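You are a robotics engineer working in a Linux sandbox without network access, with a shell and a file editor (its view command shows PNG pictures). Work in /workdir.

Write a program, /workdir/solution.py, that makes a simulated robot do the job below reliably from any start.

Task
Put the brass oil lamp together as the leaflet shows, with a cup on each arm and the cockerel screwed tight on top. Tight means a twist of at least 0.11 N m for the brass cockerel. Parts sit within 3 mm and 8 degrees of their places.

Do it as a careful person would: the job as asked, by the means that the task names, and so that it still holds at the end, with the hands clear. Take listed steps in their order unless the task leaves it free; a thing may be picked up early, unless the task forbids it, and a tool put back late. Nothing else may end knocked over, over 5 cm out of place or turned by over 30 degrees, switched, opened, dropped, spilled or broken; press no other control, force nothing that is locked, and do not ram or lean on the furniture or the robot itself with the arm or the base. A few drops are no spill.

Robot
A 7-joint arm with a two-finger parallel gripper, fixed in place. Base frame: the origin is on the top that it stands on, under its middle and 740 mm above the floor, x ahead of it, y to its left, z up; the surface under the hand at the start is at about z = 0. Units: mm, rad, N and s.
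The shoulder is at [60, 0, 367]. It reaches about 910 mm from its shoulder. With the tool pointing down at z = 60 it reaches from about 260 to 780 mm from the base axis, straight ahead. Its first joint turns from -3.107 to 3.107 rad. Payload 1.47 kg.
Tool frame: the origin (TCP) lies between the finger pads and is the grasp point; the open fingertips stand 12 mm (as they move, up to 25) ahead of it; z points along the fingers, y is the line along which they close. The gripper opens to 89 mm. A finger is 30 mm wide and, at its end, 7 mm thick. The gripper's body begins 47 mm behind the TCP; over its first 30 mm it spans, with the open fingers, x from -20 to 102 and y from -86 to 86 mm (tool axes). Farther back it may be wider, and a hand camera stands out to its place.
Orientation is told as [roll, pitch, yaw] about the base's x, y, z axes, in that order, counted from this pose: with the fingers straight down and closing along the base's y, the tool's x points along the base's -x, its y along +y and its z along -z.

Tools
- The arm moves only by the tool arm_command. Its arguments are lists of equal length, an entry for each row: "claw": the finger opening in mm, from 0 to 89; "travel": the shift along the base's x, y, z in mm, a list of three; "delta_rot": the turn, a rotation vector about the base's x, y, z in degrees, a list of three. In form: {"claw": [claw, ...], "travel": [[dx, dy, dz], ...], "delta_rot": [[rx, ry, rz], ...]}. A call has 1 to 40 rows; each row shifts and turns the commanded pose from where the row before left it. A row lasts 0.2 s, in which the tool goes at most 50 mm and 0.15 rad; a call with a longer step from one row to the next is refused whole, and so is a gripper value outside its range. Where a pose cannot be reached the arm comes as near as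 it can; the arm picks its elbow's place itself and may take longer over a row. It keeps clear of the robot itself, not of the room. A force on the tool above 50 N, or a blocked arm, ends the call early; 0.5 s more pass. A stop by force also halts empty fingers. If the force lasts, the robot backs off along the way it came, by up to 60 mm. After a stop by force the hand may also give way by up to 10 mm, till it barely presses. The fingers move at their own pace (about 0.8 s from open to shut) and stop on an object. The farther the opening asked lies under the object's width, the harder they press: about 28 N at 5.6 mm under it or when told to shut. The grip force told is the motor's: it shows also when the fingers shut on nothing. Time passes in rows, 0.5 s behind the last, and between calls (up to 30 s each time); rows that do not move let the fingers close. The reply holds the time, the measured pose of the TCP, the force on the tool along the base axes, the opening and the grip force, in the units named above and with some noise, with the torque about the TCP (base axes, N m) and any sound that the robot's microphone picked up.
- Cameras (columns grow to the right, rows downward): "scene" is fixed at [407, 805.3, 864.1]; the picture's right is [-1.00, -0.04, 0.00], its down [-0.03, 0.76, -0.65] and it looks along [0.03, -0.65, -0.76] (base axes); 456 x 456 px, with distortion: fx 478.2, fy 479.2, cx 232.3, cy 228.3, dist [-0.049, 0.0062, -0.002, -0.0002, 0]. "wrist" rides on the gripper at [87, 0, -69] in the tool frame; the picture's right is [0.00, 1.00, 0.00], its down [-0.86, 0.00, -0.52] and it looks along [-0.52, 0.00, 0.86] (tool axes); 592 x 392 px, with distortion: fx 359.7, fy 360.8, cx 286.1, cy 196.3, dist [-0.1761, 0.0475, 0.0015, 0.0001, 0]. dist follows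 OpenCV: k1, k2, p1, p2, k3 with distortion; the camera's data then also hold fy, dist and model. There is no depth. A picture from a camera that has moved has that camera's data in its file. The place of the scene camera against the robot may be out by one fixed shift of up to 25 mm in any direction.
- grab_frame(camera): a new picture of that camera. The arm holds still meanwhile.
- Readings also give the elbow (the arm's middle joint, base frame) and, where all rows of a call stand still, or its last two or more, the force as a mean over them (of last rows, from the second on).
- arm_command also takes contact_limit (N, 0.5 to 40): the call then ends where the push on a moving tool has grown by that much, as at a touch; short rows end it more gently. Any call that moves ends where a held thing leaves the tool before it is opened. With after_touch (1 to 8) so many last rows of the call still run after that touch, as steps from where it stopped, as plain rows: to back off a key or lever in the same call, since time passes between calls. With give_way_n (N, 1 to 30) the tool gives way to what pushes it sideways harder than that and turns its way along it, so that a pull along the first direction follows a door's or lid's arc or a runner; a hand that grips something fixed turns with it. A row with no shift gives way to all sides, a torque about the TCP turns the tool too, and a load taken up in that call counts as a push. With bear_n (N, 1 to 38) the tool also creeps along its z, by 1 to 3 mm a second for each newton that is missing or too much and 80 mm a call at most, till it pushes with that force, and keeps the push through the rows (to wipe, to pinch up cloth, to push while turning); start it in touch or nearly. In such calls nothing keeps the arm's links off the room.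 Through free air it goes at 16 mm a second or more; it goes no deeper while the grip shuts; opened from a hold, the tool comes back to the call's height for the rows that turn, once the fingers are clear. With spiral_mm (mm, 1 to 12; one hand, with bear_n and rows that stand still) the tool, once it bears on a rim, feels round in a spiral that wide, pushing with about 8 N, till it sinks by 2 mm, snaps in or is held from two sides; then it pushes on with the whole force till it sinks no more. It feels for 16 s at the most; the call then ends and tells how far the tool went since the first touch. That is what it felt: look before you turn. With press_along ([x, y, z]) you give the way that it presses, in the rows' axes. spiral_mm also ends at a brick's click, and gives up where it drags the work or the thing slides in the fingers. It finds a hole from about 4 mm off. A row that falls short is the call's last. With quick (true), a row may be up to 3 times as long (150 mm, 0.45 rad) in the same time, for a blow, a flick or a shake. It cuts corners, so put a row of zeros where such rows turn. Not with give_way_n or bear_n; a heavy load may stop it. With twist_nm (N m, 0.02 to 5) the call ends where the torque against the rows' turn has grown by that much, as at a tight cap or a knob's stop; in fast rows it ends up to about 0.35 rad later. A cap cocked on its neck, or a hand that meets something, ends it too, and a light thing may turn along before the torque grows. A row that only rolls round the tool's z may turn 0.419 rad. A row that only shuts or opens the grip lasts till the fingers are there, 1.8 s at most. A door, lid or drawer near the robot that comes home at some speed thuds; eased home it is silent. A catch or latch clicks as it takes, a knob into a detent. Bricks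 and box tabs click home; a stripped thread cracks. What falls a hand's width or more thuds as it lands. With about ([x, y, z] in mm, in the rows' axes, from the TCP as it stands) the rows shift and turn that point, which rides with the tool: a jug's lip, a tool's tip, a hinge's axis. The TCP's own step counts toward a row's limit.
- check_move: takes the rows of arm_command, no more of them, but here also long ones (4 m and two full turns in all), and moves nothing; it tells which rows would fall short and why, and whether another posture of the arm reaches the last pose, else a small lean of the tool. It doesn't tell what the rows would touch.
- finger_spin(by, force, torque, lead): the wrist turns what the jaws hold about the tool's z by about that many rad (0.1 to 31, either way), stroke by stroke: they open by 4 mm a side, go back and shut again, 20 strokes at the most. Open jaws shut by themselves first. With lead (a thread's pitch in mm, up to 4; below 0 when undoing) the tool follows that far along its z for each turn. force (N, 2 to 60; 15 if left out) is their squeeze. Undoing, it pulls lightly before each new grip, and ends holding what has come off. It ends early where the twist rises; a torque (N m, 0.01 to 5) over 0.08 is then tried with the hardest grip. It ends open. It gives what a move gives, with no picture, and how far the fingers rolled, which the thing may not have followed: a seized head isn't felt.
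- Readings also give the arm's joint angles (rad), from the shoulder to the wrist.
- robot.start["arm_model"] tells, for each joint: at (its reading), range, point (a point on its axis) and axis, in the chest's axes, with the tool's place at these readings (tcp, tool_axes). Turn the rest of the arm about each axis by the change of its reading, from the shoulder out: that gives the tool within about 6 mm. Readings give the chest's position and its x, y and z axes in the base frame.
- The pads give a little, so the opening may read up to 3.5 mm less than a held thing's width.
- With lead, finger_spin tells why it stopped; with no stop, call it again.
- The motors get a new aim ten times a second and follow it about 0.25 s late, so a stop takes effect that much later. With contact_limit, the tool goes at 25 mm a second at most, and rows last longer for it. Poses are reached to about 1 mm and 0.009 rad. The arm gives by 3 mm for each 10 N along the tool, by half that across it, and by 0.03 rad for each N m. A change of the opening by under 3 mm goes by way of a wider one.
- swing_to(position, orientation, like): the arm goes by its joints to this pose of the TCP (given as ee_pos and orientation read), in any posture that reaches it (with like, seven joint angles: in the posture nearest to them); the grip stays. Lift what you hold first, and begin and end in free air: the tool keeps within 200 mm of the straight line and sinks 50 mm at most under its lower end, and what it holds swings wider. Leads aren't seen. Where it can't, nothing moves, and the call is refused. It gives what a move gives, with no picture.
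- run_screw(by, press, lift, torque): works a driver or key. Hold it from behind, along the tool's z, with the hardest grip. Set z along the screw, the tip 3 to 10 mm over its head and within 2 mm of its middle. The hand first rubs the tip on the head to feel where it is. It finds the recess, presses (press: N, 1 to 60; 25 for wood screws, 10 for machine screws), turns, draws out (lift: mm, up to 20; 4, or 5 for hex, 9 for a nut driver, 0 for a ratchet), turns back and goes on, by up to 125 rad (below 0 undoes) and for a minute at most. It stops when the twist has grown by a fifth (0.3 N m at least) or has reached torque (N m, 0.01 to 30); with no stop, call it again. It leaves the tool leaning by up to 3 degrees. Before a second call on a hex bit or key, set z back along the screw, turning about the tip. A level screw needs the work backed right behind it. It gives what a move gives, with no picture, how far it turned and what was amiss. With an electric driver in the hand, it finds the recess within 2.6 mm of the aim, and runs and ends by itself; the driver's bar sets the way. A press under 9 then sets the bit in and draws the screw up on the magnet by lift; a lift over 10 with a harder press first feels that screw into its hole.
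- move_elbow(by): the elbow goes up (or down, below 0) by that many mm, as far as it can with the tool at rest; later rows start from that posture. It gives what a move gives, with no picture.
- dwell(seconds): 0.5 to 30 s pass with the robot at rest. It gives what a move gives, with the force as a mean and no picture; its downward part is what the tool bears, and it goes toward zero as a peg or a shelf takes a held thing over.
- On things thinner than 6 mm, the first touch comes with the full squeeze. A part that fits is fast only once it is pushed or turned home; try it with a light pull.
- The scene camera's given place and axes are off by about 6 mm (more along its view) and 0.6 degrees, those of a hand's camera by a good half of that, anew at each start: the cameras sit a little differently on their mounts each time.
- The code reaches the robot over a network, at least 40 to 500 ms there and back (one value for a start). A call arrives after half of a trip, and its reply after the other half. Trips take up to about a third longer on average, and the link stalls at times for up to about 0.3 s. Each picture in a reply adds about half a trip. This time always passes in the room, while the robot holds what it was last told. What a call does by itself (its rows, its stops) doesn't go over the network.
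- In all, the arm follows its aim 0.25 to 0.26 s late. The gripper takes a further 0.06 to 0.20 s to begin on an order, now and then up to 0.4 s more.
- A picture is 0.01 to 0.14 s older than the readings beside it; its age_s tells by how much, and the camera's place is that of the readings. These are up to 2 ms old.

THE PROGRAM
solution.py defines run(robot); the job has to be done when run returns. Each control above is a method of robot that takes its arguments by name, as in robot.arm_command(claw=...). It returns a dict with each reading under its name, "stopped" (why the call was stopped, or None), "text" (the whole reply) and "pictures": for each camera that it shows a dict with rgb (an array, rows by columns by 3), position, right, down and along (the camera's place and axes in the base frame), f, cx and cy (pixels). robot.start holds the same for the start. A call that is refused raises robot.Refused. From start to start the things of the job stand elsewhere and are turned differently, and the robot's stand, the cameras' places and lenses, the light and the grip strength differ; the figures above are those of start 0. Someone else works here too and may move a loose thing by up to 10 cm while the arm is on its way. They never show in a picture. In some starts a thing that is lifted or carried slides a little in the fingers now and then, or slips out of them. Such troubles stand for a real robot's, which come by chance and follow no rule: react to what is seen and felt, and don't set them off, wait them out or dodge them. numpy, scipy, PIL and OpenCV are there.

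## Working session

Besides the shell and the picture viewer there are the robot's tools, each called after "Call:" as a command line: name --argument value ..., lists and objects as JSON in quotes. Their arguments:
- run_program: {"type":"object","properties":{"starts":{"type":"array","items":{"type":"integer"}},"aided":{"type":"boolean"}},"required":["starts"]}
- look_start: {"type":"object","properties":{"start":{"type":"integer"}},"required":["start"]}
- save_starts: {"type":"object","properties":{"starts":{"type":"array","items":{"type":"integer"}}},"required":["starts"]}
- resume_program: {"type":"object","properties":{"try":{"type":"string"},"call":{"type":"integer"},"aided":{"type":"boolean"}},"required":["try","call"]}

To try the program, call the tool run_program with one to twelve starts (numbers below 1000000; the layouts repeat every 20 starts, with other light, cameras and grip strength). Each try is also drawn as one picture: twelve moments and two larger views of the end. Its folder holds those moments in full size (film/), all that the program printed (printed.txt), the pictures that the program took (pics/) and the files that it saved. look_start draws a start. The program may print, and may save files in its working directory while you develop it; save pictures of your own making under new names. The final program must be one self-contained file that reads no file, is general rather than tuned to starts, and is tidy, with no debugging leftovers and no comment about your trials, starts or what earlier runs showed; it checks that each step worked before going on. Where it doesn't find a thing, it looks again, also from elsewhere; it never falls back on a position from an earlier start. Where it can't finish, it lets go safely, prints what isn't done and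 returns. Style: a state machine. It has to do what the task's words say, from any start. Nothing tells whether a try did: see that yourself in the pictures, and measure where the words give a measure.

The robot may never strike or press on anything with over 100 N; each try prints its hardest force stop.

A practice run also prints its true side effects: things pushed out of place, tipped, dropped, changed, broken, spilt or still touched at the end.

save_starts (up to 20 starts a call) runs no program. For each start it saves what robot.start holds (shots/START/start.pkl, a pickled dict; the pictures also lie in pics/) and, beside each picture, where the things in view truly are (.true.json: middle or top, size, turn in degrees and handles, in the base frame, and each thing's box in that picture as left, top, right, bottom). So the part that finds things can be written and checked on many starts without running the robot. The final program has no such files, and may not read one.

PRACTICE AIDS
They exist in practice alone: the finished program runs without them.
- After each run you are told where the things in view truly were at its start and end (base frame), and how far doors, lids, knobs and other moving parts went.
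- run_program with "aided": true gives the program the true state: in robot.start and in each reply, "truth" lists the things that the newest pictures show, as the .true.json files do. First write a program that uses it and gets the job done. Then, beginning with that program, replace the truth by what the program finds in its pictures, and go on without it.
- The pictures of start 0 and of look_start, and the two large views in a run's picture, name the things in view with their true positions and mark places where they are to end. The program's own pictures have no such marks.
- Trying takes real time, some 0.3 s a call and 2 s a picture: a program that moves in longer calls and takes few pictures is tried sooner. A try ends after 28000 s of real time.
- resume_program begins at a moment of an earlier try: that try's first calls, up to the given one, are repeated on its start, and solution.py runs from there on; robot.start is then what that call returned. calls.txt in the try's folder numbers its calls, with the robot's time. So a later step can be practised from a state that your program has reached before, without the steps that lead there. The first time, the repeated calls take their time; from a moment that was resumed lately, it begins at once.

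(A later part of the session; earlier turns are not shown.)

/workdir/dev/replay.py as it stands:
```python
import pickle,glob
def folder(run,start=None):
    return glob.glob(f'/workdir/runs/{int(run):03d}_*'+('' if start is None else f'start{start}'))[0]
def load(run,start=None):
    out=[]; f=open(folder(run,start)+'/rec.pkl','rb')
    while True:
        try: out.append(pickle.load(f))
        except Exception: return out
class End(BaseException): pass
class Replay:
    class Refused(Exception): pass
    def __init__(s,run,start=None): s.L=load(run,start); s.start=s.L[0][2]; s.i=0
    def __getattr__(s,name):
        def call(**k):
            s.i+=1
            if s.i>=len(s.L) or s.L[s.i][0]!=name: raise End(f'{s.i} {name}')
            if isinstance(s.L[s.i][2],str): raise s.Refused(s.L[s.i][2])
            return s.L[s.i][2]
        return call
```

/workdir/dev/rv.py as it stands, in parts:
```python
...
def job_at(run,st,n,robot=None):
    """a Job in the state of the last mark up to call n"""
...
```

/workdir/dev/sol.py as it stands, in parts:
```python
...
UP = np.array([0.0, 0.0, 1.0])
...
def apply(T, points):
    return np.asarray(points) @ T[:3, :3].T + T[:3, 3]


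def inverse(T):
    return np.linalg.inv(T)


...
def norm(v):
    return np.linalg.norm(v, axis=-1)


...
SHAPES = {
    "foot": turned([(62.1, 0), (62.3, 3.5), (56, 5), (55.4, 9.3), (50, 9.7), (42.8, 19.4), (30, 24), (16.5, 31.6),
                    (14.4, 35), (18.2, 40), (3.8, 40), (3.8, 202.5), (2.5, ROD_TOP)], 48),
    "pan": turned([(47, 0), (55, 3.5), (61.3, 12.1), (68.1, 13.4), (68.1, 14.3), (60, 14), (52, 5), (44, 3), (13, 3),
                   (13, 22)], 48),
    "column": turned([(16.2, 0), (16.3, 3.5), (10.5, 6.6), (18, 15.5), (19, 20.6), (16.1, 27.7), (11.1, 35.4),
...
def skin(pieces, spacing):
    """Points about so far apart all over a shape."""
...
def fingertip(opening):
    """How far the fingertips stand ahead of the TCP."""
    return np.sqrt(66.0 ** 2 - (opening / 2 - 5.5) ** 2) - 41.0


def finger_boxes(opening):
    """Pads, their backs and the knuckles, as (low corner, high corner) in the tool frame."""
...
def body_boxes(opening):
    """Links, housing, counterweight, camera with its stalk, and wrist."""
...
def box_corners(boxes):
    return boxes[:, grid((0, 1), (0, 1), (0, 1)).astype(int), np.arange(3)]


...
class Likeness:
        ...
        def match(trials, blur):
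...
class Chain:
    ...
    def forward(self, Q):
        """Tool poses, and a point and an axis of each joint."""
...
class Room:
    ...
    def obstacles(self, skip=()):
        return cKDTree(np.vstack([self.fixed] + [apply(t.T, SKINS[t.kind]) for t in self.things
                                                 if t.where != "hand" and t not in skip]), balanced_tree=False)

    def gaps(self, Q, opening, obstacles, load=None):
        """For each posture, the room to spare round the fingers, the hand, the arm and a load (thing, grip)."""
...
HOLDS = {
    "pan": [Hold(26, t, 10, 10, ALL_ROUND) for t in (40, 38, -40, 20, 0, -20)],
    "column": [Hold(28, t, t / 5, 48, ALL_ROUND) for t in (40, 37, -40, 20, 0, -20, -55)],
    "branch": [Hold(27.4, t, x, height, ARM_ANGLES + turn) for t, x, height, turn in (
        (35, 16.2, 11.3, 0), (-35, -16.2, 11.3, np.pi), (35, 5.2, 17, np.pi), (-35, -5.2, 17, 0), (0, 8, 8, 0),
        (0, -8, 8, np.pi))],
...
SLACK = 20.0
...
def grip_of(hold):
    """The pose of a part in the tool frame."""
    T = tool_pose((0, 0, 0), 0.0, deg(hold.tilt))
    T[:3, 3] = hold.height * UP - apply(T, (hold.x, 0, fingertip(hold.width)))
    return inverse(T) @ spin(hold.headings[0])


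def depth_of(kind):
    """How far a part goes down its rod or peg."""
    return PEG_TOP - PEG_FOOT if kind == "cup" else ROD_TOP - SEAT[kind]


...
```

View /workdir/dev/v.png

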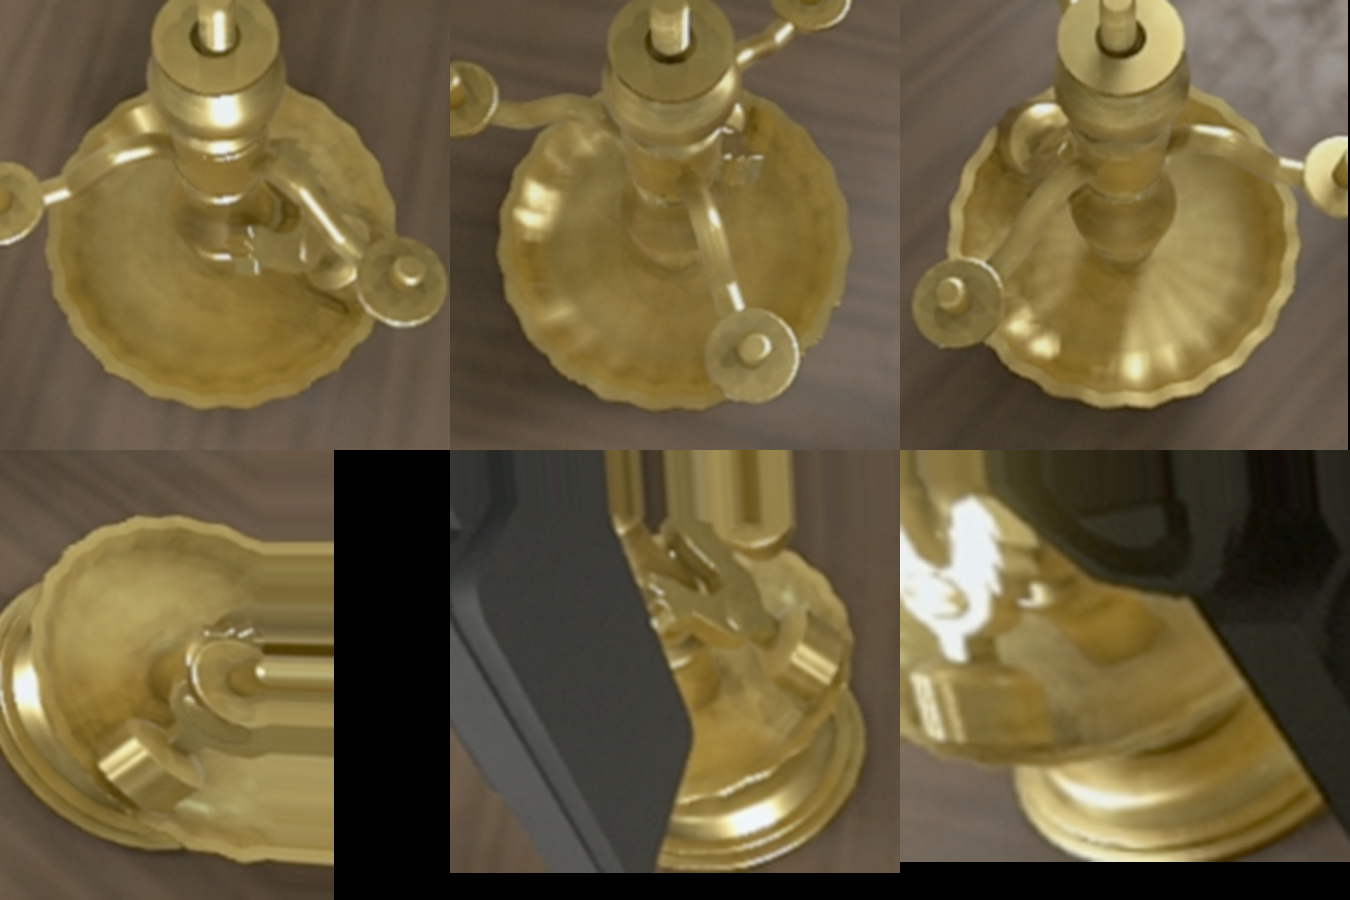

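```bash
cd /workdir/dev && cat > t8.py <<'E'
from rv import *
L=load('013',2)
for i in (183,185,186):
    print(i,L[i][0],{k:np.round(v,2).tolist() for k,v in L[i][1].items()} if L[i][0]=='swing_to' else '');print(L[i][2]['text'])
j=job_at('013',2,184)
a=np.array(L[183][2]['joint angles']); b=np.array(L[185][2]['joint angles'])
Q=np.linspace(a,b,21); T=j.arm.chain.forward(Q)[0]
ob=j.room.obstacles()
for t,g in zip(T,j.room.gaps(Q,30,ob,j.arm.load)): print(t[:3,3],round(g,1))
E
python3 t8.py; grep -h SLIPPED ../runs/*/log.txt | cut -c1-200;  grep -n -B6 SLIPPED ../runs/01[23]*/log.txt | cut -c1-200
```

```text
183 arm_command 
clock: 363.1
ee_pos: [273.7, -385.8, 127.8]
orientation: [-0.002, 0.003, 1.23]
ft_force: [-0.5, 0.3, -1.8]
ft_torque: [-0.03, 0.0, 0.01]
width: 29.6
grip_force: 24.8
joint angles: [-1.031, 0.272, -0.033, 2.358, 0.016, 0.508, 0.834]
elbow: [122.8, -110.6, 636.8]
joints allow a turn about the tool's z of: [2.967, -4.712]
chest position: [-0.1, 0.0, 366.9]
chest axes: [[1.0, 0.0, 0.0], [0.0, 1.0, 0.0], [0.0, 0.0, 1.0]]
185 swing_to {'position': [300.54, -131.08, 259.71], 'orientation': [0.0, 0.0, 1.1], 'like': [-0.32, -0.63, -0.18, 2.79, -0.13, 0.98, 1.65]}
clock: 367.5
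ee_pos: [300.2, -131.4, 259.5]
orientation: [-0.002, 0.005, 1.103]
ft_force: [1.4, 0.1, -0.5]
ft_torque: [-0.04, -0.02, -0.02]
width: 0.0
grip_force: 18.7
joint angles: [-0.316, -0.635, -0.18, 2.793, -0.134, 0.979, 1.651]
elbow: [-70.9, 31.1, 634.2]
chest position: [-0.1, 0.0, 366.9]
chest axes: [[1.0, 0.0, 0.0], [0.0, 1.0, 0.0], [0.0, 0.0, 1.0]]
heard: thud
186 arm_command 
clock: 369.1
ee_pos: [300.2, -131.3, 259.6]
orientation: [0.0, 0.003, 1.103]
ft_force: [-0.6, 0.0, 0.9]
mean force: [-0.04, -0.12, 0.27]
ft_torque: [-0.04, 0.0, -0.01]
width: 88.6
grip_force: 0.1
joint angles: [-0.316, -0.634, -0.18, 2.791, -0.133, 0.981, 1.649]
elbow: [-65.5, 31.1, 633.1]
joints allow a turn about the tool's z of: [2.443, -5.585]
chest position: [-0.1, 0.0, 366.9]
chest axes: [[1.0, 0.0, 0.0], [0.0, 1.0, 0.0], [0.0, 0.0, 1.0]]
[ 273.59 -386.34  127.81] 25.0
[ 280.99 -375.    139.04] 25.0
[ 287.74 -363.21  149.85] 25.0
[ 293.84 -351.04  160.21] 25.0
[ 299.26 -338.53  170.11] 25.0
[ 304.   -325.73  179.54] 25.0
[ 308.06 -312.7   188.49] 25.0
[ 311.44 -299.49  196.94] 25.0
[ 314.15 -286.14  204.89] 25.0
[ 316.2  -272.7   212.32] 25.0
[ 317.59 -259.23  219.23] 25.0
[ 318.34 -245.76  225.62] 25.0
[ 318.47 -232.34  231.49] 25.0
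[ 318.01 -219.01  236.82] 25.0
[ 316.97 -205.81  241.63] 25.0
[ 315.39 -192.78  245.91] 25.0
[ 313.3  -179.95  249.67] 25.0
[ 310.71 -167.34  252.91] 25.0
[ 307.67 -154.99  255.64] 20.0
[ 304.22 -142.93  257.86] 20.6
[ 300.37 -131.16  259.59] 17.8
[36] SLIPPED [ 306.2 -147.5   82. ]
[256] SLIPPED [796.5 292.4  90.6] ['chest axes: [[1.0, 0.0, 0.0], [0.0, 1.0, 0.0], [0.0, 0.0, 1.0]]', 'stopped in row 5: the held thing left the tool; the commanded pose is now the measured one']
[185] SLIPPED [ 300.2 -131.4  259.5] ['chest axes: [[1.0, 0.0, 0.0], [0.0, 1.0, 0.0], [0.0, 0.0, 1.0]]', 'heard: thud']
[41] SLIPPED [589.9 119.3  80.5] ['chest position: [0.0, -0.1, 366.8]', 'chest axes: [[1.0, 0.0, 0.0], [0.0, 1.0, 0.0], [0.0, 0.0, 1.0]]']
[295] SLIPPED [747.8 349.6  91.2] ['chest axes: [[1.0, 0.0, 0.0], [0.0, 1.0, 0.0], [0.0, 0.0, 1.0]]', 'stopped in row 5: the held thing left the tool; the commanded pose is now the measured one']
[163] SLIPPED [322.5  23.8  93. ] ['chest axes: [[1.0, 0.0, 0.0], [0.0, 1.0, 0.0], [0.0, 0.0, 1.0]]', 'stopped in row 6: the held thing left the tool; the commanded pose is now the measured one']
../runs/013_start11/log.txt-181-[248] PICK cup 596.7
../runs/013_start11/log.txt-182-[250]   sees cup [0.98] [232.] [-0.39 -0.35 -0.41]
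../runs/013_start11/log.txt-183-[250] [803.81 291.79  -0.51] (46, 30) heading 2.0 True [ 0.4   1.21  0.    1.   -0.41  0.46 -2.44]
../runs/013_start11/log.txt-184-[252] None [ 0.37 -0.93 -0.1 ]
../runs/013_start11/log.txt-185-[253]   sees cup [0.97] [260.] [-0.43 -0.24  0.03]
../runs/013_start11/log.txt-186-[254] width 45.0 21.6 [0.2, -0.2, -0.3]
../runs/013_start11/log.txt:187:[256] SLIPPED [796.5 292.4  90.6] ['chest axes: [[1.0, 0.0, 0.0], [0.0, 1.0, 0.0], [0.0, 0.0, 1.0]]', 'stopped in row 5: the held thing left the tool; the commanded pos
--
../runs/013_start2/log.txt-145-[177] [ 272.76 -387.13    0.09] (29.6, 0) heading 71.0 True [-1.02  0.28 -0.04  2.36  0.02  0.5   0.83]
../runs/013_start2/log.txt-146-[179] None [0.54 0.13 0.56]
../runs/013_start2/log.txt-147-[180]   sees cockerel [0.91] [265.] [-0.02  0.14 -0.12]
../runs/013_start2/log.txt-148-[181] width 29.6 25.1 [-0.1, -0.6, -0.2]
../runs/013_start2/log.txt-149-[184] in hand 29.6 [-0.  0. -0.] [-0.  0. -0.] 0.57
../runs/013_start2/log.txt-150-[184] CARRY cockerel 363.1
../runs/013_start2/log.txt:151:[185] SLIPPED [ 300.2 -131.4  259.5] ['chest axes: [[1.0, 0.0, 0.0], [0.0, 1.0, 0.0], [0.0, 0.0, 1.0]]', 'heard: thud']
--
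../runs/013_start5/log.txt-27-[33] PICK pan 102.1
../runs/013_start5/log.txt-28-[35]   sees pan [0.86] [807.] [-0.59 -1.92 -0.35]
../runs/013_start5/log.txt-29-[35] [586.15 111.24   0.07] (26, 40) heading -113.0 True [ 0.41  1.01  0.    1.27 -0.46  1.42 -0.55]
../runs/013_start5/log.txt-30-[37] None [-1.2  -0.24  0.25]
../runs/013_start5/log.txt-31-[38]   sees pan [0.59] [808.] [ 0.   -2.84 -1.24]
../runs/013_start5/log.txt-32-[39] width 25.3 27.7 [-0.4, -0.1, -0.5]
../runs/013_start5/log.txt:33:[41] SLIPPED [589.9 119.3  80.5] ['chest position: [0.0, -0.1, 366.8]', 'chest axes: [[1.0, 0.0, 0.0], [0.0, 1.0, 0.0], [0.0, 0.0, 1.0]]']
--
../runs/013_start5/log.txt-201-[287] PICK cup 617.8
../runs/013_start5/log.txt-202-[289]   sees cup [0.95] [232.] [ 0.11  0.04 -0.17]
../runs/013_start5/log.txt-203-[289] [751.4  355.34   0.04] (46, 30) heading 63.0 True [ 0.44  1.17 -0.04  1.04  0.65  0.61  1.99]
../runs/013_start5/log.txt-204-[291] None [ 0.17  0.42 -0.3 ]
../runs/013_start5/log.txt-205-[292]   sees cup [0.96] [251.] [ 0.87  1.35 -1.04]
../runs/013_start5/log.txt-206-[293] width 45.6 27.8 [-0.4, -0.1, 0.1]
../runs/013_start5/log.txt:207:[295] SLIPPED [747.8 349.6  91.2] ['chest axes: [[1.0, 0.0, 0.0], [0.0, 1.0, 0.0], [0.0, 0.0, 1.0]]', 'stopped in row 5: the held thing left the tool; the commanded pose
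--
../runs/013_start8/log.txt-124-[155] PICK bead 359.5
../runs/013_start8/log.txt-125-[157]   sees bead [0.98] [220.] [ 0.27 -0.17  0.14]
../runs/013_start8/log.txt-126-[157] [319.9   26.45  -0.04] (32, 15) heading -214.0 True [ 0.04  0.06 -0.02  2.79  0.3   0.53  0.34]
../runs/013_start8/log.txt-127-[159] None [-0.24  0.7   0.29]
../runs/013_start8/log.txt-128-[160]   sees bead [0.91] [341.] [ 0.29 -0.32  0.15]
../runs/013_start8/log.txt-129-[161] width 30.7 27.8 [0.3, -0.7, -0.8]
../runs/013_start8/log.txt:130:[163] SLIPPED [322.5  23.8  93. ] ['chest axes: [[1.0, 0.0, 0.0], [0.0, 1.0, 0.0], [0.0, 0.0, 1.0]]', 'stopped in row 6: the held thing left the tool; the commanded pose
```

```bash
cd /workdir && for d in runs/009* runs/01[0-3]*; do [ -f $d/log.txt ] && awk -v d=$d '/PICK/{p=$3} /in hand/{ if ($0 !~ /\[ *-?0\. +-?0\. +-?0\. *\] \[ *-?0\. +-?0\. +-?0\. *\]/) print d,p,$0}' $d/log.txt; done | cut -c1-150
```

```text
runs/009_start0 pan [36] in hand 25.7 [-0. -0.  0.] 0.0 0.72
runs/009_start0 pan [39] in hand 25.7 [-0. -0.  0.] 0.0 0.56
runs/009_start0 column [80] in hand 27.2 [ 0. -0. -0.] 0.0 0.58
runs/009_start0 column [83] in hand 27.2 [ 0. -0. -0.] 0.0 0.52
runs/009_start0 branch [113] in hand 27.1 [ 0.39 -0.    0.17] 1.4 0.42
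runs/009_start0 branch [116] in hand 27.1 [-0.24  0.   -0.17] 2.2 0.35
runs/009_start0 bead [146] in hand 31.4 [-0.  0.  0.] 0.0 0.67
runs/009_start0 bead [149] in hand 31.4 [-0.  0.  0.] 0.0 0.52
runs/009_start0 cockerel [177] in hand 29.0 [0. 0. 0.] 0.0 0.7
runs/009_start0 cockerel [180] in hand 29.0 [0. 0. 0.] 0.0 0.66
runs/009_start0 cup [267] in hand 45.5 [0. 0. 0.] 0.0 0.63
runs/009_start0 cup [270] in hand 45.5 [0. 0. 0.] 0.0 0.73
runs/009_start0 cup [295] in hand 45.5 [0. 0. 0.] 0.0 0.68
runs/009_start0 cup [297] in hand 45.5 [0. 0. 0.] 0.0 0.51
runs/009_start0 cup [324] in hand 44.1 [-0. -0.  0.] 0.0 0.63
runs/009_start0 cup [327] in hand 44.1 [-0. -0.  0.] 0.0 0.62
runs/009_start18 pan [37] in hand 25.0 [0. 0. 0.] 0.0 0.72
runs/009_start18 pan [40] in hand 25.0 [0. 0. 0.] 0.0 0.46
runs/009_start3 pan [57] in hand 26.0 [-0.  0.  0.] 0.0 0.62
runs/009_start3 pan [60] in hand 26.0 [-0.  0.  0.] 0.0 0.64
runs/009_start3 column [88] in hand 27.6 [-0.  0.  0.] 0.0 0.58
runs/009_start3 column [91] in hand 27.6 [-0.  0.  0.] 0.0 0.54
runs/009_start3 branch [120] in hand 27.2 [0. 0. 0.] 0.0 0.62
runs/009_start3 branch [123] in hand 26.8 [-1.   0.  -0.2] 1.3 0.34
runs/009_start3 bead [151] in hand 30.0 [ 0. -0.  0.] 0.0 0.64
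runs/009_start3 bead [154] in hand 30.0 [ 0. -0.  0.] 0.0 0.54
runs/009_start3 cockerel [180] in hand 28.8 [  0.65   0.01 -10.62] 4.7 0.29
runs/009_start3 cockerel [182] in hand 28.8 [  0.85   0.01 -10.72] 4.8 0.28
runs/012_start18 branch [124] in hand 26.9 [-0.18 -0.   -0.39] [-0.   0.6 -3.2] 0.63
runs/012_start18 branch [127] in hand 26.9 [-0.22 -0.   -0.49] [-0.   0.6 -2.7] 0.4
runs/012_start18 cup [348] in hand 45.3 [ 0.26 -0.   -0.  ] [-0.  -0.6 -0. ] 0.49
runs/012_start9 branch [97] in hand 26.8 [-0.1   0.   -0.23] [ 0.  -0.   2.9] 0.63
runs/012_start9 branch [100] in hand 26.8 [-0.03  0.   -0.1 ] [-0.  -0.3  3.2] 0.51
runs/013_start10 branch [119] in hand 27.1 [ 0.31 -0.   -0.27] [-0.   0.3 -0.9] 0.53
runs/013_start10 cup [297] in hand 44.6 [-0.19  0.   -0.17] [-0.  -0.6 -0. ] 0.45
runs/013_start11 pan [37] in hand 26.1 [ 0.67 -0.   -4.09] [-0.   0.5 -0. ] 0.33
runs/013_start11 bead [124] in hand 30.3 [-0.14  0.   -0.26] [-0. -0.  0.] 0.67
runs/013_start11 bead [126] in hand 30.3 [ 0.06  0.01 -3.33] [-0.  -0.2 -0. ] 0.46
runs/013_start11 cup [331] in hand 45.5 [-0.21 -0.   -0.21] [ 0.  0. -0.] 0.51
runs/013_start2 branch [130] in hand 26.9 [-0.52  0.   -0.22] [0.  0.  3.3] 0.48
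runs/013_start4 cup [268] in hand 46.0 [ 1.51  0.   -0.15] [ 0.  -2.2  0. ] 0.47
runs/013_start5 branch [141] in hand 28.3 [-1.25 -0.   -5.42] [0.  0.1 0.5] 0.61
runs/013_start5 branch [144] in hand 28.3 [-1.09 -0.01 -5.54] [0.  0.2 0.5] 0.44
runs/013_start5 cockerel [203] in hand 29.7 [-0.29 -0.06  0.62] [ 0.1 -0.6  1.9] 0.4
runs/013_start5 cup [319] in hand 44.3 [ 1.23 -0.    1.02] [-0.  -2.2 -0. ] 0.44
runs/013_start6 pan [45] in hand 24.7 [ 1.02 -0.01 -4.15] [-0.  -0.9  0. ] 0.43
runs/013_start7 branch [100] in hand 26.5 [ 0.8   0.   -0.14] [-0.  -0.  -3.6] 0.55
runs/013_start8 cockerel [218] in hand 29.7 [0.6  0.13 0.23] [-0.1  0.5  2.4] 0.47
runs/013_start8 cockerel [225] in hand 29.7 [0.26 0.06 0.04] [-0.1  0.5  2.4] 0.45
runs/013_start8 cockerel [228] in hand 29.7 [0.14 0.03 0.14] [-0.4  2.1  4.1] 0.44
```

```bash
cd /workdir/dev && grep -n "" ../runs/013_start7/log.txt | sed -n '/MEASURE cockerel/,$p' | cut -c1-200 | head -30; cat > t8.py <<'E'
from rv import *
L=load('013',7)
for i in range(148,170):
    n,k,r=L[i]
    if n=='grab_frame': continue
    print(i,n,{a:np.round(v,2).tolist() for a,v in k.items()} if n=='swing_to' else '', r if isinstance(r,str) else (r['joint angles'],r['stopped']))
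print(L[0][2]['arm_model']['range'])
E
python3 t8.py | cut -c1-420; grep -n "" ../runs/013_start10/log.txt | sed -n '/SCREW/,/screwed True/p' | cut -c1-170 | head -24
```

```text
113:[142] MEASURE cockerel 342.0
114:[148] [0.85] [290.32  92.9    0.22]
115:[148] PICK cockerel 354.6
116:[152]   sees cockerel [0.9] [205.] [-0.06 -0.09  0.62]
117:[152] [290.3   92.89   0.3 ] (29.6, 15) heading 59.0 True [ 2.   -1.29 -1.48  2.91  1.53 -1.13  0.79]
118:[154] None [-0.    0.71 -1.  ]
119:[155]   sees cockerel [0.96] [248.] [-0.42 -1.05  0.84]
120:[156] width 29.3 27.8 [0.2, 0.3, 0.3]
121:[159] in hand 29.3 [-0. -0. -0.] [ 0. -0.  0.] 0.58
122:[159] CARRY cockerel 380.6
123:[168] TROUBLE no clear way
124:[168] RECOVER cockerel 389.7
125:[170] in hand 29.3 [-0. -0. -0.] [ 0. -0.  0.] 0.54
126:[170] PUT_DOWN cockerel 396.2
127:[178] TROUBLE no clear way
128:[178] RECOVER cockerel 396.2
129:[180] in hand 29.3 [-0. -0. -0.] [ 0. -0.  0.] 0.54
130:[180] PUT_DOWN cockerel 407.2
131:[189] TROUBLE no clear way
132:[189] RECOVER cockerel 414.7
133:[191] in hand 29.3 [-0. -0. -0.] [ 0. -0.  0.] 0.5
134:[191] PUT_DOWN cockerel 417.6
135:[199] TROUBLE no clear way
136:[199] RECOVER cockerel 417.6
137:[201] in hand 29.3 [-0. -0. -0.] [ 0. -0.  0.] 0.51
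138:[201] PUT_DOWN cockerel 427.0
139:[209] TROUBLE no clear way
140:[209] RECOVER cockerel 427.0
141:[211] in hand 29.3 [-0. -0. -0.] [ 0. -0.  0.] 0.5
142:[211] PUT_DOWN cockerel 436.8
149 swing_to {'position': [326.05, 257.54, 243.98], 'orientation': [0.08, 0.38, -1.96], 'like': [0.99, -0.44, -0.29, 2.86, -0.08, 0.33, -0.39]} ([0.997, -0.442, -0.295, 2.859, -0.077, 0.333, -0.394], None)
150 swing_to {'position': [452.56, 201.57, 391.22], 'orientation': [-1.18, 0.09, 2.4], 'like': [1.5, -0.92, -0.89, 2.88, 0.71, -0.45, 0.2]} ([1.485, -0.908, -0.892, 2.89, 0.663, -0.445, 0.244], None)
151 swing_to {'position': [290.32, 92.9, 127.7], 'orientation': [0.0, -0.26, 1.03], 'like': [2.01, -1.4, -1.49, 2.9, 1.51, -1.23, 0.78]} ([2.0, -1.288, -1.477, 2.909, 1.532, -1.127, 0.794], None)
153 arm_command  ([2.002, -1.286, -1.477, 2.906, 1.536, -1.129, 0.791], None)
154 arm_command  ([2.149, -1.33, -1.977, 2.883, 1.012, -1.068, 0.955], None)
156 arm_command  ([2.149, -1.33, -1.977, 2.883, 1.014, -1.068, 0.953], None)
158 arm_command  ([1.988, -1.262, -1.466, 2.909, 1.553, -1.101, 0.78], None)
160 swing_to {'position': [289.38, 91.94, 250.0], 'orientation': [0.0, -0.26, 1.04], 'like': [1.96, -1.3, -1.0, 2.74, 2.05, -1.31, 0.61]} ([1.906, -1.211, -0.99, 2.724, 2.096, -1.229, 0.55], None)
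161 swing_to {'position': [434.15, 103.65, 246.66], 'orientation': [-0.24, -0.75, 0.96], 'like': [1.66, -1.06, -1.17, 2.83, 1.31, -0.73, 0.97]} ([1.689, -1.124, -1.187, 2.827, 1.314, -0.791, 0.937], None)
162 swing_to {'position': [452.56, 201.57, 391.22], 'orientation': [-1.18, 0.09, 2.4], 'like': [1.5, -0.92, -0.89, 2.88, 0.71, -0.45, 0.2]} it found no way there; nothing moved
163 swing_to {'position': [514.99, 147.87, 250.0], 'orientation': [0.0, -0.64, 0.73], 'like': [1.18, -0.1, -0.83, 2.53, 1.14, 0.18, 1.65]} it found no way there; nothing moved
164 swing_to {'position': [514.99, 147.87, 250.0], 'orientation': [0.0, -0.64, 0.73], 'like': [1.18, -0.1, -0.83, 2.53, 1.14, 0.18, 1.65]} it found no way there; nothing moved
165 swing_to {'position': [514.99, 147.87, 250.0], 'orientation': [0.0, -0.64, 0.73], 'like': [1.18, -0.1, -0.83, 2.53, 1.14, 0.18, 1.65]} it found no way there; nothing moved
166 swing_to {'position': [516.28, 143.66, 250.0], 'orientation': [-0.0, -0.67, 0.82], 'like': [1.25, -0.11, -0.94, 2.52, 1.18, 0.26, 1.5]} it found no way there; nothing moved
167 swing_to {'position': [514.99, 147.87, 250.0], 'orientation': [0.0, -0.64, 0.73], 'like': [1.18, -0.1, -0.83, 2.53, 1.14, 0.18, 1.65]} it found no way there; nothing moved
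168 swing_to {'position': [514.99, 147.87, 250.0], 'orientation': [0.0, -0.64, 0.73], 'like': [1.18, -0.1, -0.83, 2.53, 1.14, 0.18, 1.65]} it found no way there; nothing moved
169 arm_command  ([1.677, -1.117, -1.138, 2.805, 1.388, -0.785, 0.895], None)
[[-3.05433, 3.05433], [-2.02458, 2.05949], [-3.05433, 3.05433], [-0.05236, 3.15905], [-3.05433, 3.05433], [-1.65806, 3.10669], [-3.05433, 3.05433]]
154:[187] SCREW cockerel 388.1
155:[191] regrip 28.8 [ 0.2  -0.99 -0.87] [-0.2, -3.0, 0.5] [-0.03, -0.01, -0.01]
156:[192]   None [ 1.3  -0.09 36.4 ] [2.1, -1.9, 3.2] [0.07, 0.21, 0.03] 2.033
157:[193]   None [ 1.6  -0.19 36.3 ] [1.1, -1.7, 4.7] [0.02, 0.08, 0.01] 2.346
158:[198] regrip 29.1 [ 0.3  -0.89 -0.37] [1.4, -2.4, 0.3] [0.0, -0.05, 0.02]
159:[199]   stopped in row 26: the arm was [ 1.1  -0.09 36.  ] [1.8, -0.2, -0.4] [0.18, 0.16, 0.01] 1.934
160:[199] TROUBLE the turn was stopped: stopped in row 26: the arm was blocked (arm near the robot's body); the commanded pose is now the measured one
161:[199] RECOVER cockerel 419.7
162:[202] CHOOSE cockerel 424.6
163:[202] SCREW cockerel 424.6
164:[206] regrip 30.0 [ 0.8  -0.69  0.13] [0.8, -2.6, -0.2] [-0.07, -0.02, -0.02]
165:[207]   None [ 0.9  -0.49 36.6 ] [-2.0, -0.6, 5.7] [-0.03, 0.09, -0.02] 1.995
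166:[208]   None [ 0.9  -0.59 36.5 ] [-3.4, -1.1, 6.7] [0.01, 0.02, 0.03] 2.34
167:[211] regrip 29.9 [ 0.4  -0.79 -0.08] [0.8, -1.9, -0.3] [-0.04, -0.04, -0.03]
168:[212]   None [ 1.3   0.11 35.4 ] [0.6, -4.2, 7.3] [0.03, 0.1, 0.05] 2.066
169:[213]   stopped in row 1: the arm was  [ 1.3   0.11 35.4 ] [0.0, 0.6, 0.3] [-0.02, -0.04, 0.05] 2.066
170:[213] TROUBLE the turn was stopped: stopped in row 1: the arm was blocked (arm near the robot's body); the commanded pose is now the measured one
171:[213] RECOVER cockerel 455.8
172:[216] CHOOSE cockerel 459.8
173:[216] SCREW cockerel 459.8
174:[220] regrip 29.4 [ 0.2  -0.79 -0.58] [2.6, -4.7, 0.0] [-0.07, -0.03, -0.05]
175:[221]   None [ 1.5   0.21 35.1 ] [2.3, 2.2, 0.9] [0.01, 0.17, -0.02] 1.998
176:[222]   None [ 1.7   0.01 35.  ] [0.9, -2.7, 4.1] [-0.02, 0.17, 0.01] 2.344
177:[225] regrip 29.1 [ 0.4  -0.89 -0.27] [1.5, -3.5, -0.1] [-0.01, -0.04, -0.01]
```

```bash
cd /workdir/dev && cat > t8.py <<'E'
from rv import *
import glob
L=load('013',10)
for i in range(188,214):
    n,k,r=L[i]
    if n=='grab_frame': continue
    print(i,n, r if isinstance(r,str) else (r['joint angles'],r['elbow'],r['stopped'] and r['stopped'][:40]))
Q=[];ref=[]
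for d in sorted(glob.glob('/workdir/runs/01[23]_*')):
    run,st=d.split('/')[-1].split('_start')
    for i,(n,k,r) in enumerate(load(run,st)):
        if n=='swing_to':
            if isinstance(r,str): ref.append((st,i,np.round(k['like'],2).tolist(),r[:30]))
            elif st!='7': Q.append(k['like']+[np.abs(np.array(k['like'])-r['joint angles']).max()])
Q=np.array(Q); print(len(Q)); print(np.percentile(Q,[0,0.5,2,10,50,90,98,99.5,100],axis=0))
for r in ref:
    if r[0]!='7' or r[1]<163: print(r)
E
python3 t8.py | cut -c1-220
```

```text
188 swing_to ([0.093, -0.892, 0.11, 2.803, 0.094, 1.234, -0.134], [-134.2, -14.9, 590.8], None)
189 arm_command ([0.093, -0.901, 0.113, 2.808, 0.093, 1.23, -0.133], [-135.7, -13.8, 589.6], None)
190 arm_command ([0.106, -0.782, 0.133, 2.974, 0.117, 0.955, -0.133], [-107.9, -11.6, 610.0], None)
191 arm_command ([0.105, -0.784, 0.133, 2.974, 0.115, 0.953, -0.133], [-110.8, -13.4, 610.3], None)
192 arm_command ([-0.37, -0.937, 0.661, 2.953, 0.593, 1.082, 2.033], [-126.0, 106.4, 572.1], None)
193 arm_command ([-0.438, -0.974, 0.728, 2.943, 0.653, 1.121, 2.346], [-121.8, 124.9, 564.5], None)
194 arm_command ([-0.438, -0.974, 0.728, 2.943, 0.654, 1.121, 2.344], [-121.8, 124.9, 564.5], None)
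195 swing_to ([-0.138, -0.834, 0.407, 2.969, 0.356, 0.995, -0.56], [-120.4, 46.7, 594.5], None)
196 swing_to ([-0.138, -0.834, 0.407, 2.969, 0.356, 0.995, -0.559], [-120.4, 46.7, 594.5], None)
197 swing_to ([-0.134, -0.834, 0.41, 2.971, 0.36, 0.991, -0.555], [-120.2, 46.3, 597.1], None)
198 arm_command ([-0.136, -0.834, 0.408, 2.971, 0.356, 0.993, -0.557], [-121.1, 45.8, 599.7], None)
199 arm_command ([-0.557, -1.061, 0.836, 2.927, 0.763, 1.208, 1.934], [-123.4, 157.4, 540.9], 'stopped in row 26: the arm was blocked (')
200 arm_command ([-0.559, -1.061, 0.836, 2.925, 0.763, 1.208, 1.934], [-123.4, 157.4, 540.9], None)
201 arm_command ([-0.401, -1.026, 0.515, 2.784, 0.445, 1.339, 2.098], [-139.5, 114.7, 558.5], None)
202 arm_command ([-0.403, -1.025, 0.517, 2.782, 0.447, 1.34, 2.098], [-139.2, 113.2, 557.5], None)
203 swing_to ([0.108, -0.899, 0.099, 2.808, 0.084, 1.23, -0.363], [-134.8, -16.0, 589.7], None)
204 arm_command ([0.108, -0.899, 0.101, 2.808, 0.084, 1.23, -0.363], [-134.8, -16.0, 589.7], None)
205 arm_command ([0.122, -0.787, 0.119, 2.979, 0.103, 0.949, -0.361], [-109.6, -13.9, 609.8], None)
206 arm_command ([0.119, -0.789, 0.12, 2.979, 0.103, 0.948, -0.354], [-112.3, -13.3, 610.1], None)
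207 arm_command ([-0.401, -0.939, 0.682, 2.943, 0.609, 1.1, 1.995], [-122.2, 113.6, 576.6], None)
208 arm_command ([-0.469, -0.988, 0.75, 2.937, 0.677, 1.143, 2.34], [-124.9, 131.5, 559.2], None)
209 arm_command ([-0.469, -0.988, 0.75, 2.937, 0.677, 1.143, 2.34], [-124.9, 131.5, 559.2], None)
210 swing_to ([-0.138, -0.833, 0.41, 2.971, 0.363, 0.993, -0.541], [-118.8, 46.0, 602.0], None)
211 arm_command ([-0.14, -0.833, 0.41, 2.971, 0.361, 0.991, -0.539], [-118.8, 46.0, 602.0], None)
212 arm_command ([-0.559, -1.061, 0.84, 2.927, 0.766, 1.206, 2.066], [-124.7, 158.3, 539.0], None)
213 arm_command ([-0.559, -1.061, 0.84, 2.927, 0.766, 1.206, 2.066], [-121.4, 160.4, 540.0], 'stopped in row 1: the arm was blocked (a')
1204
[[-2.04 -0.9  -1.58  0.7  -1.89 -0.95 -2.75  0.  ]
 [-1.49 -0.89 -0.58  0.85 -1.    0.3  -2.64  0.  ]
 [-1.22 -0.78 -0.25  0.96 -0.75  0.46 -2.56  0.  ]
 [-0.55 -0.41 -0.04  1.42 -0.49  0.64 -1.87  0.  ]
 [ 0.25  0.04  0.01  2.24  0.    0.98 -0.24  0.02]
 [ 0.81  0.7   0.11  2.77  0.36  1.5   1.41  0.1 ]
 [ 1.33  1.12  0.24  2.96  0.68  1.67  2.51  0.28]
 [ 1.55  1.23  0.49  2.98  0.83  1.79  2.65  0.34]
 [ 1.76  1.38  1.22  3.05  0.99  1.83  2.73  0.41]]
('11', 154, [0.72, 0.29, -0.95, 2.71, -1.17, -0.15, -2.24], 'it found no way there; nothing')
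('11', 155, [0.72, 0.29, -0.95, 2.71, -1.17, -0.15, -2.14], 'it found no way there; nothing')
('11', 156, [0.72, 0.29, -0.95, 2.71, -1.17, -0.15, -2.34], 'it found no way there; nothing')
('11', 157, [0.72, 0.29, -0.95, 2.71, -1.17, -0.15, -2.03], 'it found no way there; nothing')
('6', 158, [-2.44, -1.44, 1.53, 2.87, 1.5, 1.46, 0.02], 'it found no way there; nothing')
('7', 162, [1.5, -0.92, -0.89, 2.88, 0.71, -0.45, 0.2], 'it found no way there; nothing')
('8', 36, [-1.51, -1.08, 0.13, 3.01, 0.28, 1.29, -2.07], 'it found no way there; nothing')
('8', 207, [-2.16, -1.13, 1.51, 2.85, 1.38, 1.17, 0.14], 'it found no way there; nothing')
```

```bash
cd /workdir && cat > dev/stats.py <<'E'
import sys,glob,re,collections,numpy as np
S=collections.defaultdict(list); X=collections.defaultdict(list)
for d in sorted(glob.glob('/workdir/runs/'+sys.argv[1])):
    st=None
    for l in open(d+'/log.txt'):
        m=re.match(r'\[\d+\] ([A-Z_]+) (\w*)',l)
        if m: st,part=m.groups(); continue
        m=re.match(r'\[\d+\] +(sees )?(\w+)? ?\[([\d. ]+)\] ?(\[[\d. ]+\])? ?(\[[^\]]*\])?(.*)',l)
        if m and st in('MEASURE','PICK','CARRY','VERIFY','INSPECT') and len(m.group(3).split())==1:
            key=(st,m.group(2) or part); S[key].append(float(m.group(3)))
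            if st=='INSPECT': X[key].append([*map(float,m.group(5)[1:-1].split()),float(m.group(6).split()[0])])
for k in sorted(S): print(k,len(S[k]),np.sort(S[k])[:4],'med',np.median(S[k]),np.abs(X[k]).max(0) if k in X else '')
E
python3 dev/stats.py '01[23]_*'; grep -h "^\[[0-9]*\] \(pan\|column\|bead\|cup\|cockerel\|branch\) " runs/01[23]*/log.txt | awk '{print $2}' | sort | uniq -c;  grep -h "screwed" runs/01[23]*/log.txt
```

```text
('CARRY', 'foot') 88 [0.63 0.65 0.69 0.69] med 0.8 
('INSPECT', 'bead') 10 [0.81 0.84 0.84 0.86] med 0.885 [0.69 0.94 1.   1.3 ]
('INSPECT', 'branch') 10 [0.72 0.8  0.82 0.83] med 0.845 [0.81 0.54 0.32 0.7 ]
('INSPECT', 'cockerel') 10 [0.47 0.61 0.69 0.73] med 0.78 [1.25 1.39 0.46 2.2 ]
('INSPECT', 'column') 10 [0.86 0.87 0.87 0.89] med 0.905 [0.81 1.63 1.09 0.7 ]
('INSPECT', 'cup') 30 [0.68 0.76 0.78 0.78] med 0.86 [1.87 2.48 1.23 2.8 ]
('INSPECT', 'pan') 10 [0.73 0.94 0.95 0.96] med 0.98 [0.34 0.81 0.72 0.6 ]
('MEASURE', 'bead') 13 [0.8  0.82 0.9  0.9 ] med 0.91 
('MEASURE', 'branch') 12 [0.56 0.74 0.77 0.77] med 0.805 
('MEASURE', 'cockerel') 13 [0.45 0.58 0.72 0.75] med 0.81 
('MEASURE', 'column') 16 [0.24 0.27 0.77 0.86] med 0.89 
('MEASURE', 'cup') 33 [0.73 0.81 0.82 0.84] med 0.92 
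('MEASURE', 'pan') 15 [0.87 0.96 0.97 0.97] med 0.98 
('PICK', 'bead') 26 [0.83 0.84 0.84 0.85] med 0.935 
('PICK', 'branch') 24 [0.7  0.72 0.72 0.75] med 0.83 
('PICK', 'cockerel') 24 [0.71 0.78 0.78 0.79] med 0.89 
('PICK', 'column') 27 [0.   0.   0.75 0.77] med 0.89 
('PICK', 'cup') 66 [0.81 0.88 0.88 0.88] med 0.96 
('PICK', 'pan') 28 [0.49 0.51 0.53 0.59] med 0.81 
('VERIFY', 'bead') 12 [0.69 0.77 0.77 0.78] med 0.81 
('VERIFY', 'branch') 74 [0.69 0.69 0.7  0.71] med 0.83 
('VERIFY', 'cockerel') 20 [0.45 0.53 0.54 0.63] med 0.72 
('VERIFY', 'column') 12 [0.61 0.69 0.78 0.81] med 0.85 
('VERIFY', 'cup') 30 [0.68 0.74 0.78 0.78] med 0.86 
('VERIFY', 'lamp') 98 [0.6  0.6  0.61 0.62] med 0.745 
('VERIFY', 'pan') 12 [0.67 0.84 0.84 0.89] med 0.965 
     22 bead
     84 branch
     30 cockerel
     22 column
     60 cup
     22 pan
[259] screwed True [0.03 0.12 0.  ]
[229] screwed True [-0.11 -0.07 -0.1 ]
[245] screwed True [ 0.11  0.55 -0.2 ]
[274] screwed True [0.48 0.61 1.74]
[238] screwed True [ 0.18  0.13 -0.2 ]
[274] screwed True [ 0.31 -0.09  0.  ]
[242] screwed True [-0.1   0.23  0.62]
[277] screwed True [ 0.2   0.36 -0.1 ]
[244] screwed True [0.2  0.07 0.68]
[291] screwed True [ 0.06  0.02 -0.1 ]
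```

```bash
cd /workdir/dev && export OMP_NUM_THREADS=1 OPENBLAS_NUM_THREADS=1 && cp -r ../src src_013 && cat > holds.py <<'E'
from rv import *
def check(kind,h):
    G=grip_of(h); P=apply(G,skin(SHAPES[kind],0.8)); out=[]
    def gap(boxes,P): return norm((np.abs(P[:,None]-boxes.mean(1))-np.ptp(boxes,axis=1)/2).clip(0)).min()
    fb=finger_boxes(h.width)
    # contact: points that lie within 0.6 of the pad's plane and in front of the pad
    Q=skin(SHAPES[kind],0.8); tip=fingertip(h.width)
    inpad=(np.abs(P[:,0])<15)&(P[:,2]<tip)&(P[:,2]>tip-49)
    ymax=np.abs(P[inpad,1]).max(); c=inpad&(np.abs(P[:,1])>h.width/2-0.8)&(np.abs(P[:,1])<h.width/2+0.8)
    # how far it can slide down before the pads hold nothing of nearly that width
    for s in np.arange(0,45,0.5):
        R=apply(G,Q-s*UP); k=(np.abs(R[:,0])<15)&(R[:,2]<tip)&(R[:,2]>tip-49)&(np.abs(R[:,1])>h.width/2-1.0)&(np.abs(R[:,1])<h.width/2+0.8)
        if not k.any(): break
    rest=np.abs(P[:,1])>h.width/2+0.8
    low=lambda b:apply(inverse(G),box_corners(b))[...,2].min()
    rod=apply(G,np.outer(np.arange(0,depth_of(kind)),UP))
    op=getattr(h,'opening',h.width+SLACK)
    print(f"{kind:8s} w{h.width:5.1f} t{h.tilt:4.0f} x{h.x:5.1f} h{h.height:5.1f} hd{np.degrees(h.headings[0]):4.0f} | slide {s:4.1f} shut gap {gap(fb,P[rest]) if rest.any() else 99:4.1f} open gap {gap(finger_boxes(op),P):4.1f} body {gap(body_boxes(h.width),P):4.1f} | low finger {low(fb):5.1f} open {low(finger_boxes(op)):5.1f} body {low(body_boxes(op)):5.1f} rod {gap(body_boxes(h.width),rod)-3.8:4.1f}")
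if __name__=='__main__':
    for k,hs in HOLDS.items():
        for h in hs: check(k,h)
E
python3 holds.py
```

```text
pan      w 26.0 t  40 x 10.0 h 10.0 hd   0 | slide 15.5 shut gap  3.8 open gap  5.3 body 42.4 | low finger   6.8 open   8.3 body  20.1 rod 16.3
pan      w 26.0 t  38 x 10.0 h 10.0 hd   0 | slide 15.5 shut gap  3.9 open gap  5.4 body 44.4 | low finger   6.9 open   8.4 body  24.6 rod 12.0
pan      w 26.0 t -40 x 10.0 h 10.0 hd   0 | slide 16.5 shut gap  0.0 open gap  0.0 body 30.2 | low finger  -6.1 open  -4.6 body  43.9 rod -3.8
pan      w 26.0 t  20 x 10.0 h 10.0 hd   0 | slide 14.0 shut gap  5.3 open gap  7.1 body 50.0 | low finger   8.3 open  10.1 body  63.0 rod -3.8
pan      w 26.0 t   0 x 10.0 h 10.0 hd   0 | slide 12.0 shut gap  7.0 open gap  8.9 body 52.0 | low finger  10.0 open  11.9 body  75.9 rod -3.8
pan      w 26.0 t -20 x 10.0 h 10.0 hd   0 | slide 14.0 shut gap  0.0 open gap  0.3 body 49.3 | low finger   1.4 open   3.3 body  65.8 rod -3.8
column   w 28.0 t  40 x  8.0 h 48.0 hd   0 | slide 22.0 shut gap 14.7 open gap  9.9 body 43.2 | low finger  43.5 open  45.1 body  56.7 rod 18.1
column   w 28.0 t  37 x  7.4 h 48.0 hd   0 | slide 21.5 shut gap 14.8 open gap  9.9 body 43.2 | low finger  43.4 open  45.1 body  63.1 rod 14.5
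column   w 28.0 t -40 x -8.0 h 48.0 hd   0 | slide 22.0 shut gap 14.7 open gap  9.9 body 43.2 | low finger  43.5 open  45.1 body  93.3 rod 18.1
column   w 28.0 t  20 x  4.0 h 48.0 hd   0 | slide 19.5 shut gap 16.9 open gap  9.9 body 44.1 | low finger  44.2 open  46.2 body  98.9 rod -3.8
column   w 28.0 t   0 x  0.0 h 48.0 hd   0 | slide 17.5 shut gap 18.4 open gap  9.9 body 46.7 | low finger  48.0 open  50.1 body 114.1 rod -3.8
column   w 28.0 t -20 x -4.0 h 48.0 hd   0 | slide 19.5 shut gap 16.9 open gap  9.9 body 44.1 | low finger  44.2 open  46.2 body 108.7 rod -3.8
column   w 28.0 t -55 x-11.0 h 48.0 hd   0 | slide 20.5 shut gap 15.3 open gap  9.9 body 44.2 | low finger  44.7 open  45.9 body  74.4 rod 32.4
branch   w 27.4 t  35 x 16.2 h 11.3 hd   0 | slide 13.0 shut gap  2.7 open gap  4.3 body 46.9 | low finger  12.0 open  13.7 body  36.0 rod 16.7
branch   w 27.4 t -35 x-16.2 h 11.3 hd 180 | slide 13.0 shut gap  2.7 open gap  4.3 body 46.9 | low finger  12.0 open  13.7 body  66.5 rod 16.7
branch   w 27.4 t  35 x  5.2 h 17.0 hd 180 | slide 11.5 shut gap  2.1 open gap  5.4 body 44.4 | low finger  11.4 open  13.1 body  35.4 rod 21.6
branch   w 27.4 t -35 x -5.2 h 17.0 hd   0 | slide 11.5 shut gap  2.1 open gap  5.4 body 44.4 | low finger  11.4 open  13.1 body  65.8 rod 21.6
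branch   w 27.4 t   0 x  8.0 h  8.0 hd   0 | slide 17.5 shut gap  0.0 open gap  2.2 body 46.8 | low finger   8.0 open  10.0 body  74.0 rod  1.7
branch   w 27.4 t   0 x -8.0 h  8.0 hd 180 | slide 17.5 shut gap  0.0 open gap  2.2 body 46.8 | low finger   8.0 open  10.0 body  74.0 rod  1.7
bead     w 32.0 t  15 x  3.0 h  7.0 hd   0 | slide 16.0 shut gap  0.0 open gap  9.0 body 33.9 | low finger   3.9 open   6.2 body  67.8 rod 23.8
bead     w 32.0 t   0 x  0.0 h  7.0 hd   0 | slide 16.0 shut gap  0.0 open gap  9.0 body 35.1 | low finger   7.0 open   9.4 body  73.4 rod 22.6
bead     w 32.0 t  30 x  6.0 h  7.0 hd   0 | slide 17.5 shut gap  0.0 open gap  9.0 body 34.0 | low finger   2.5 open   4.6 body  36.7 rod 28.3
bead     w 32.0 t -15 x -3.0 h  7.0 hd   0 | slide 16.0 shut gap  0.0 open gap  9.0 body 33.9 | low finger   3.9 open   6.2 body  69.9 rod 23.8
bead     w 32.0 t -30 x -6.0 h  7.0 hd   0 | slide 17.5 shut gap  0.0 open gap  9.0 body 34.0 | low finger   2.5 open   4.6 body  60.9 rod 28.3
bead     w 32.0 t -45 x -9.0 h  7.0 hd   0 | slide 19.0 shut gap  0.0 open gap  9.0 body 35.9 | low finger   2.8 open   4.5 body  47.4 rod 35.8
cockerel w 29.6 t   0 x  0.0 h  5.5 hd   0 | slide 10.5 shut gap 99.0 open gap 10.0 body 10.9 | low finger   5.5 open   7.7 body  71.7 rod 53.6
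cockerel w 29.6 t  15 x  6.5 h  5.5 hd   0 | slide 11.0 shut gap 99.0 open gap 10.0 body 10.2 | low finger   3.3 open   5.5 body  67.3 rod 53.9
cockerel w 29.6 t -15 x -6.5 h  5.5 hd   0 | slide 11.0 shut gap 99.0 open gap 10.0 body 10.0 | low finger   3.3 open   5.5 body  69.1 rod 53.9
cockerel w 29.6 t  30 x  9.6 h  5.5 hd   0 | slide 12.0 shut gap 99.0 open gap 10.0 body 10.5 | low finger   2.8 open   4.8 body  37.2 rod 54.7
cockerel w 29.6 t -30 x -9.6 h  5.5 hd   0 | slide 12.0 shut gap 99.0 open gap 10.0 body 10.6 | low finger   2.8 open   4.8 body  61.3 rod 54.7
cockerel w 29.6 t -45 x-10.6 h  5.5 hd   0 | slide 13.0 shut gap 99.0 open gap 10.0 body 14.0 | low finger   2.4 open   4.0 body  47.2 rod 56.0
cockerel w 10.0 t   0 x  0.0 h 34.0 hd   0 | slide 33.5 shut gap 13.6 open gap 10.1 body 31.0 | low finger  34.0 open  34.7 body  98.7 rod 80.3
cockerel w 10.0 t  20 x  4.0 h 34.0 hd   0 | slide 29.0 shut gap 11.6 open gap 10.1 body 28.9 | low finger  30.2 open  30.9 body  85.4 rod 79.2
cockerel w 10.0 t -20 x -4.0 h 34.0 hd   0 | slide 33.0 shut gap 11.6 open gap 10.1 body 28.5 | low finger  30.2 open  30.9 body  93.4 rod 79.2
cockerel w 10.0 t  40 x  8.0 h 34.0 hd   0 | slide 24.0 shut gap  9.5 open gap 10.1 body 28.5 | low finger  29.5 open  30.0 body  43.2 rod 76.7
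cockerel w 10.0 t -40 x -8.0 h 34.0 hd   0 | slide 30.0 shut gap  9.5 open gap 10.1 body 28.9 | low finger  29.5 open  30.0 body  79.8 rod 76.7
cockerel w 10.0 t -55 x-11.0 h 34.0 hd   0 | slide 30.0 shut gap 10.3 open gap 10.1 body 30.5 | low finger  30.7 open  31.1 body  60.7 rod 74.3
cup      w 46.0 t  15 x  3.0 h 20.0 hd   0 | slide 15.0 shut gap 99.0 open gap 10.0 body 47.3 | low finger  16.9 open  20.4 body  79.3 rod 72.4
cup      w 46.0 t   0 x  0.0 h 20.0 hd   0 | slide 14.0 shut gap 99.0 open gap 10.0 body 50.0 | low finger  20.0 open  23.6 body  87.6 rod 72.7
cup      w 46.0 t  30 x  6.0 h 20.0 hd   0 | slide 17.0 shut gap 99.0 open gap 10.0 body 44.2 | low finger  15.5 open  18.7 body  48.4 rod 71.6
cup      w 46.0 t -15 x -3.0 h 20.0 hd   0 | slide 15.0 shut gap 99.0 open gap 10.0 body 47.3 | low finger  16.9 open  20.4 body  83.5 rod 72.4
cup      w 46.0 t -30 x -6.0 h 20.0 hd   0 | slide 17.0 shut gap 99.0 open gap 10.0 body 44.2 | low finger  15.5 open  18.7 body  72.5 rod 71.6
cup      w 46.0 t  40 x  8.0 h 20.0 hd   0 | slide 18.0 shut gap 99.0 open gap 10.0 body 42.8 | low finger  15.5 open  18.3 body  27.4 rod 71.0
cup      w 46.0 t -45 x -9.0 h 20.0 hd   0 | slide 17.5 shut gap 99.0 open gap 10.0 body 42.4 | low finger  15.8 open  18.3 body  59.3 rod 70.6
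cup      w 46.0 t -55 x-11.0 h 20.0 hd   0 | slide 17.5 shut gap 99.0 open gap 10.0 body 41.7 | low finger  16.7 open  18.8 body  45.4 rod 69.8
```

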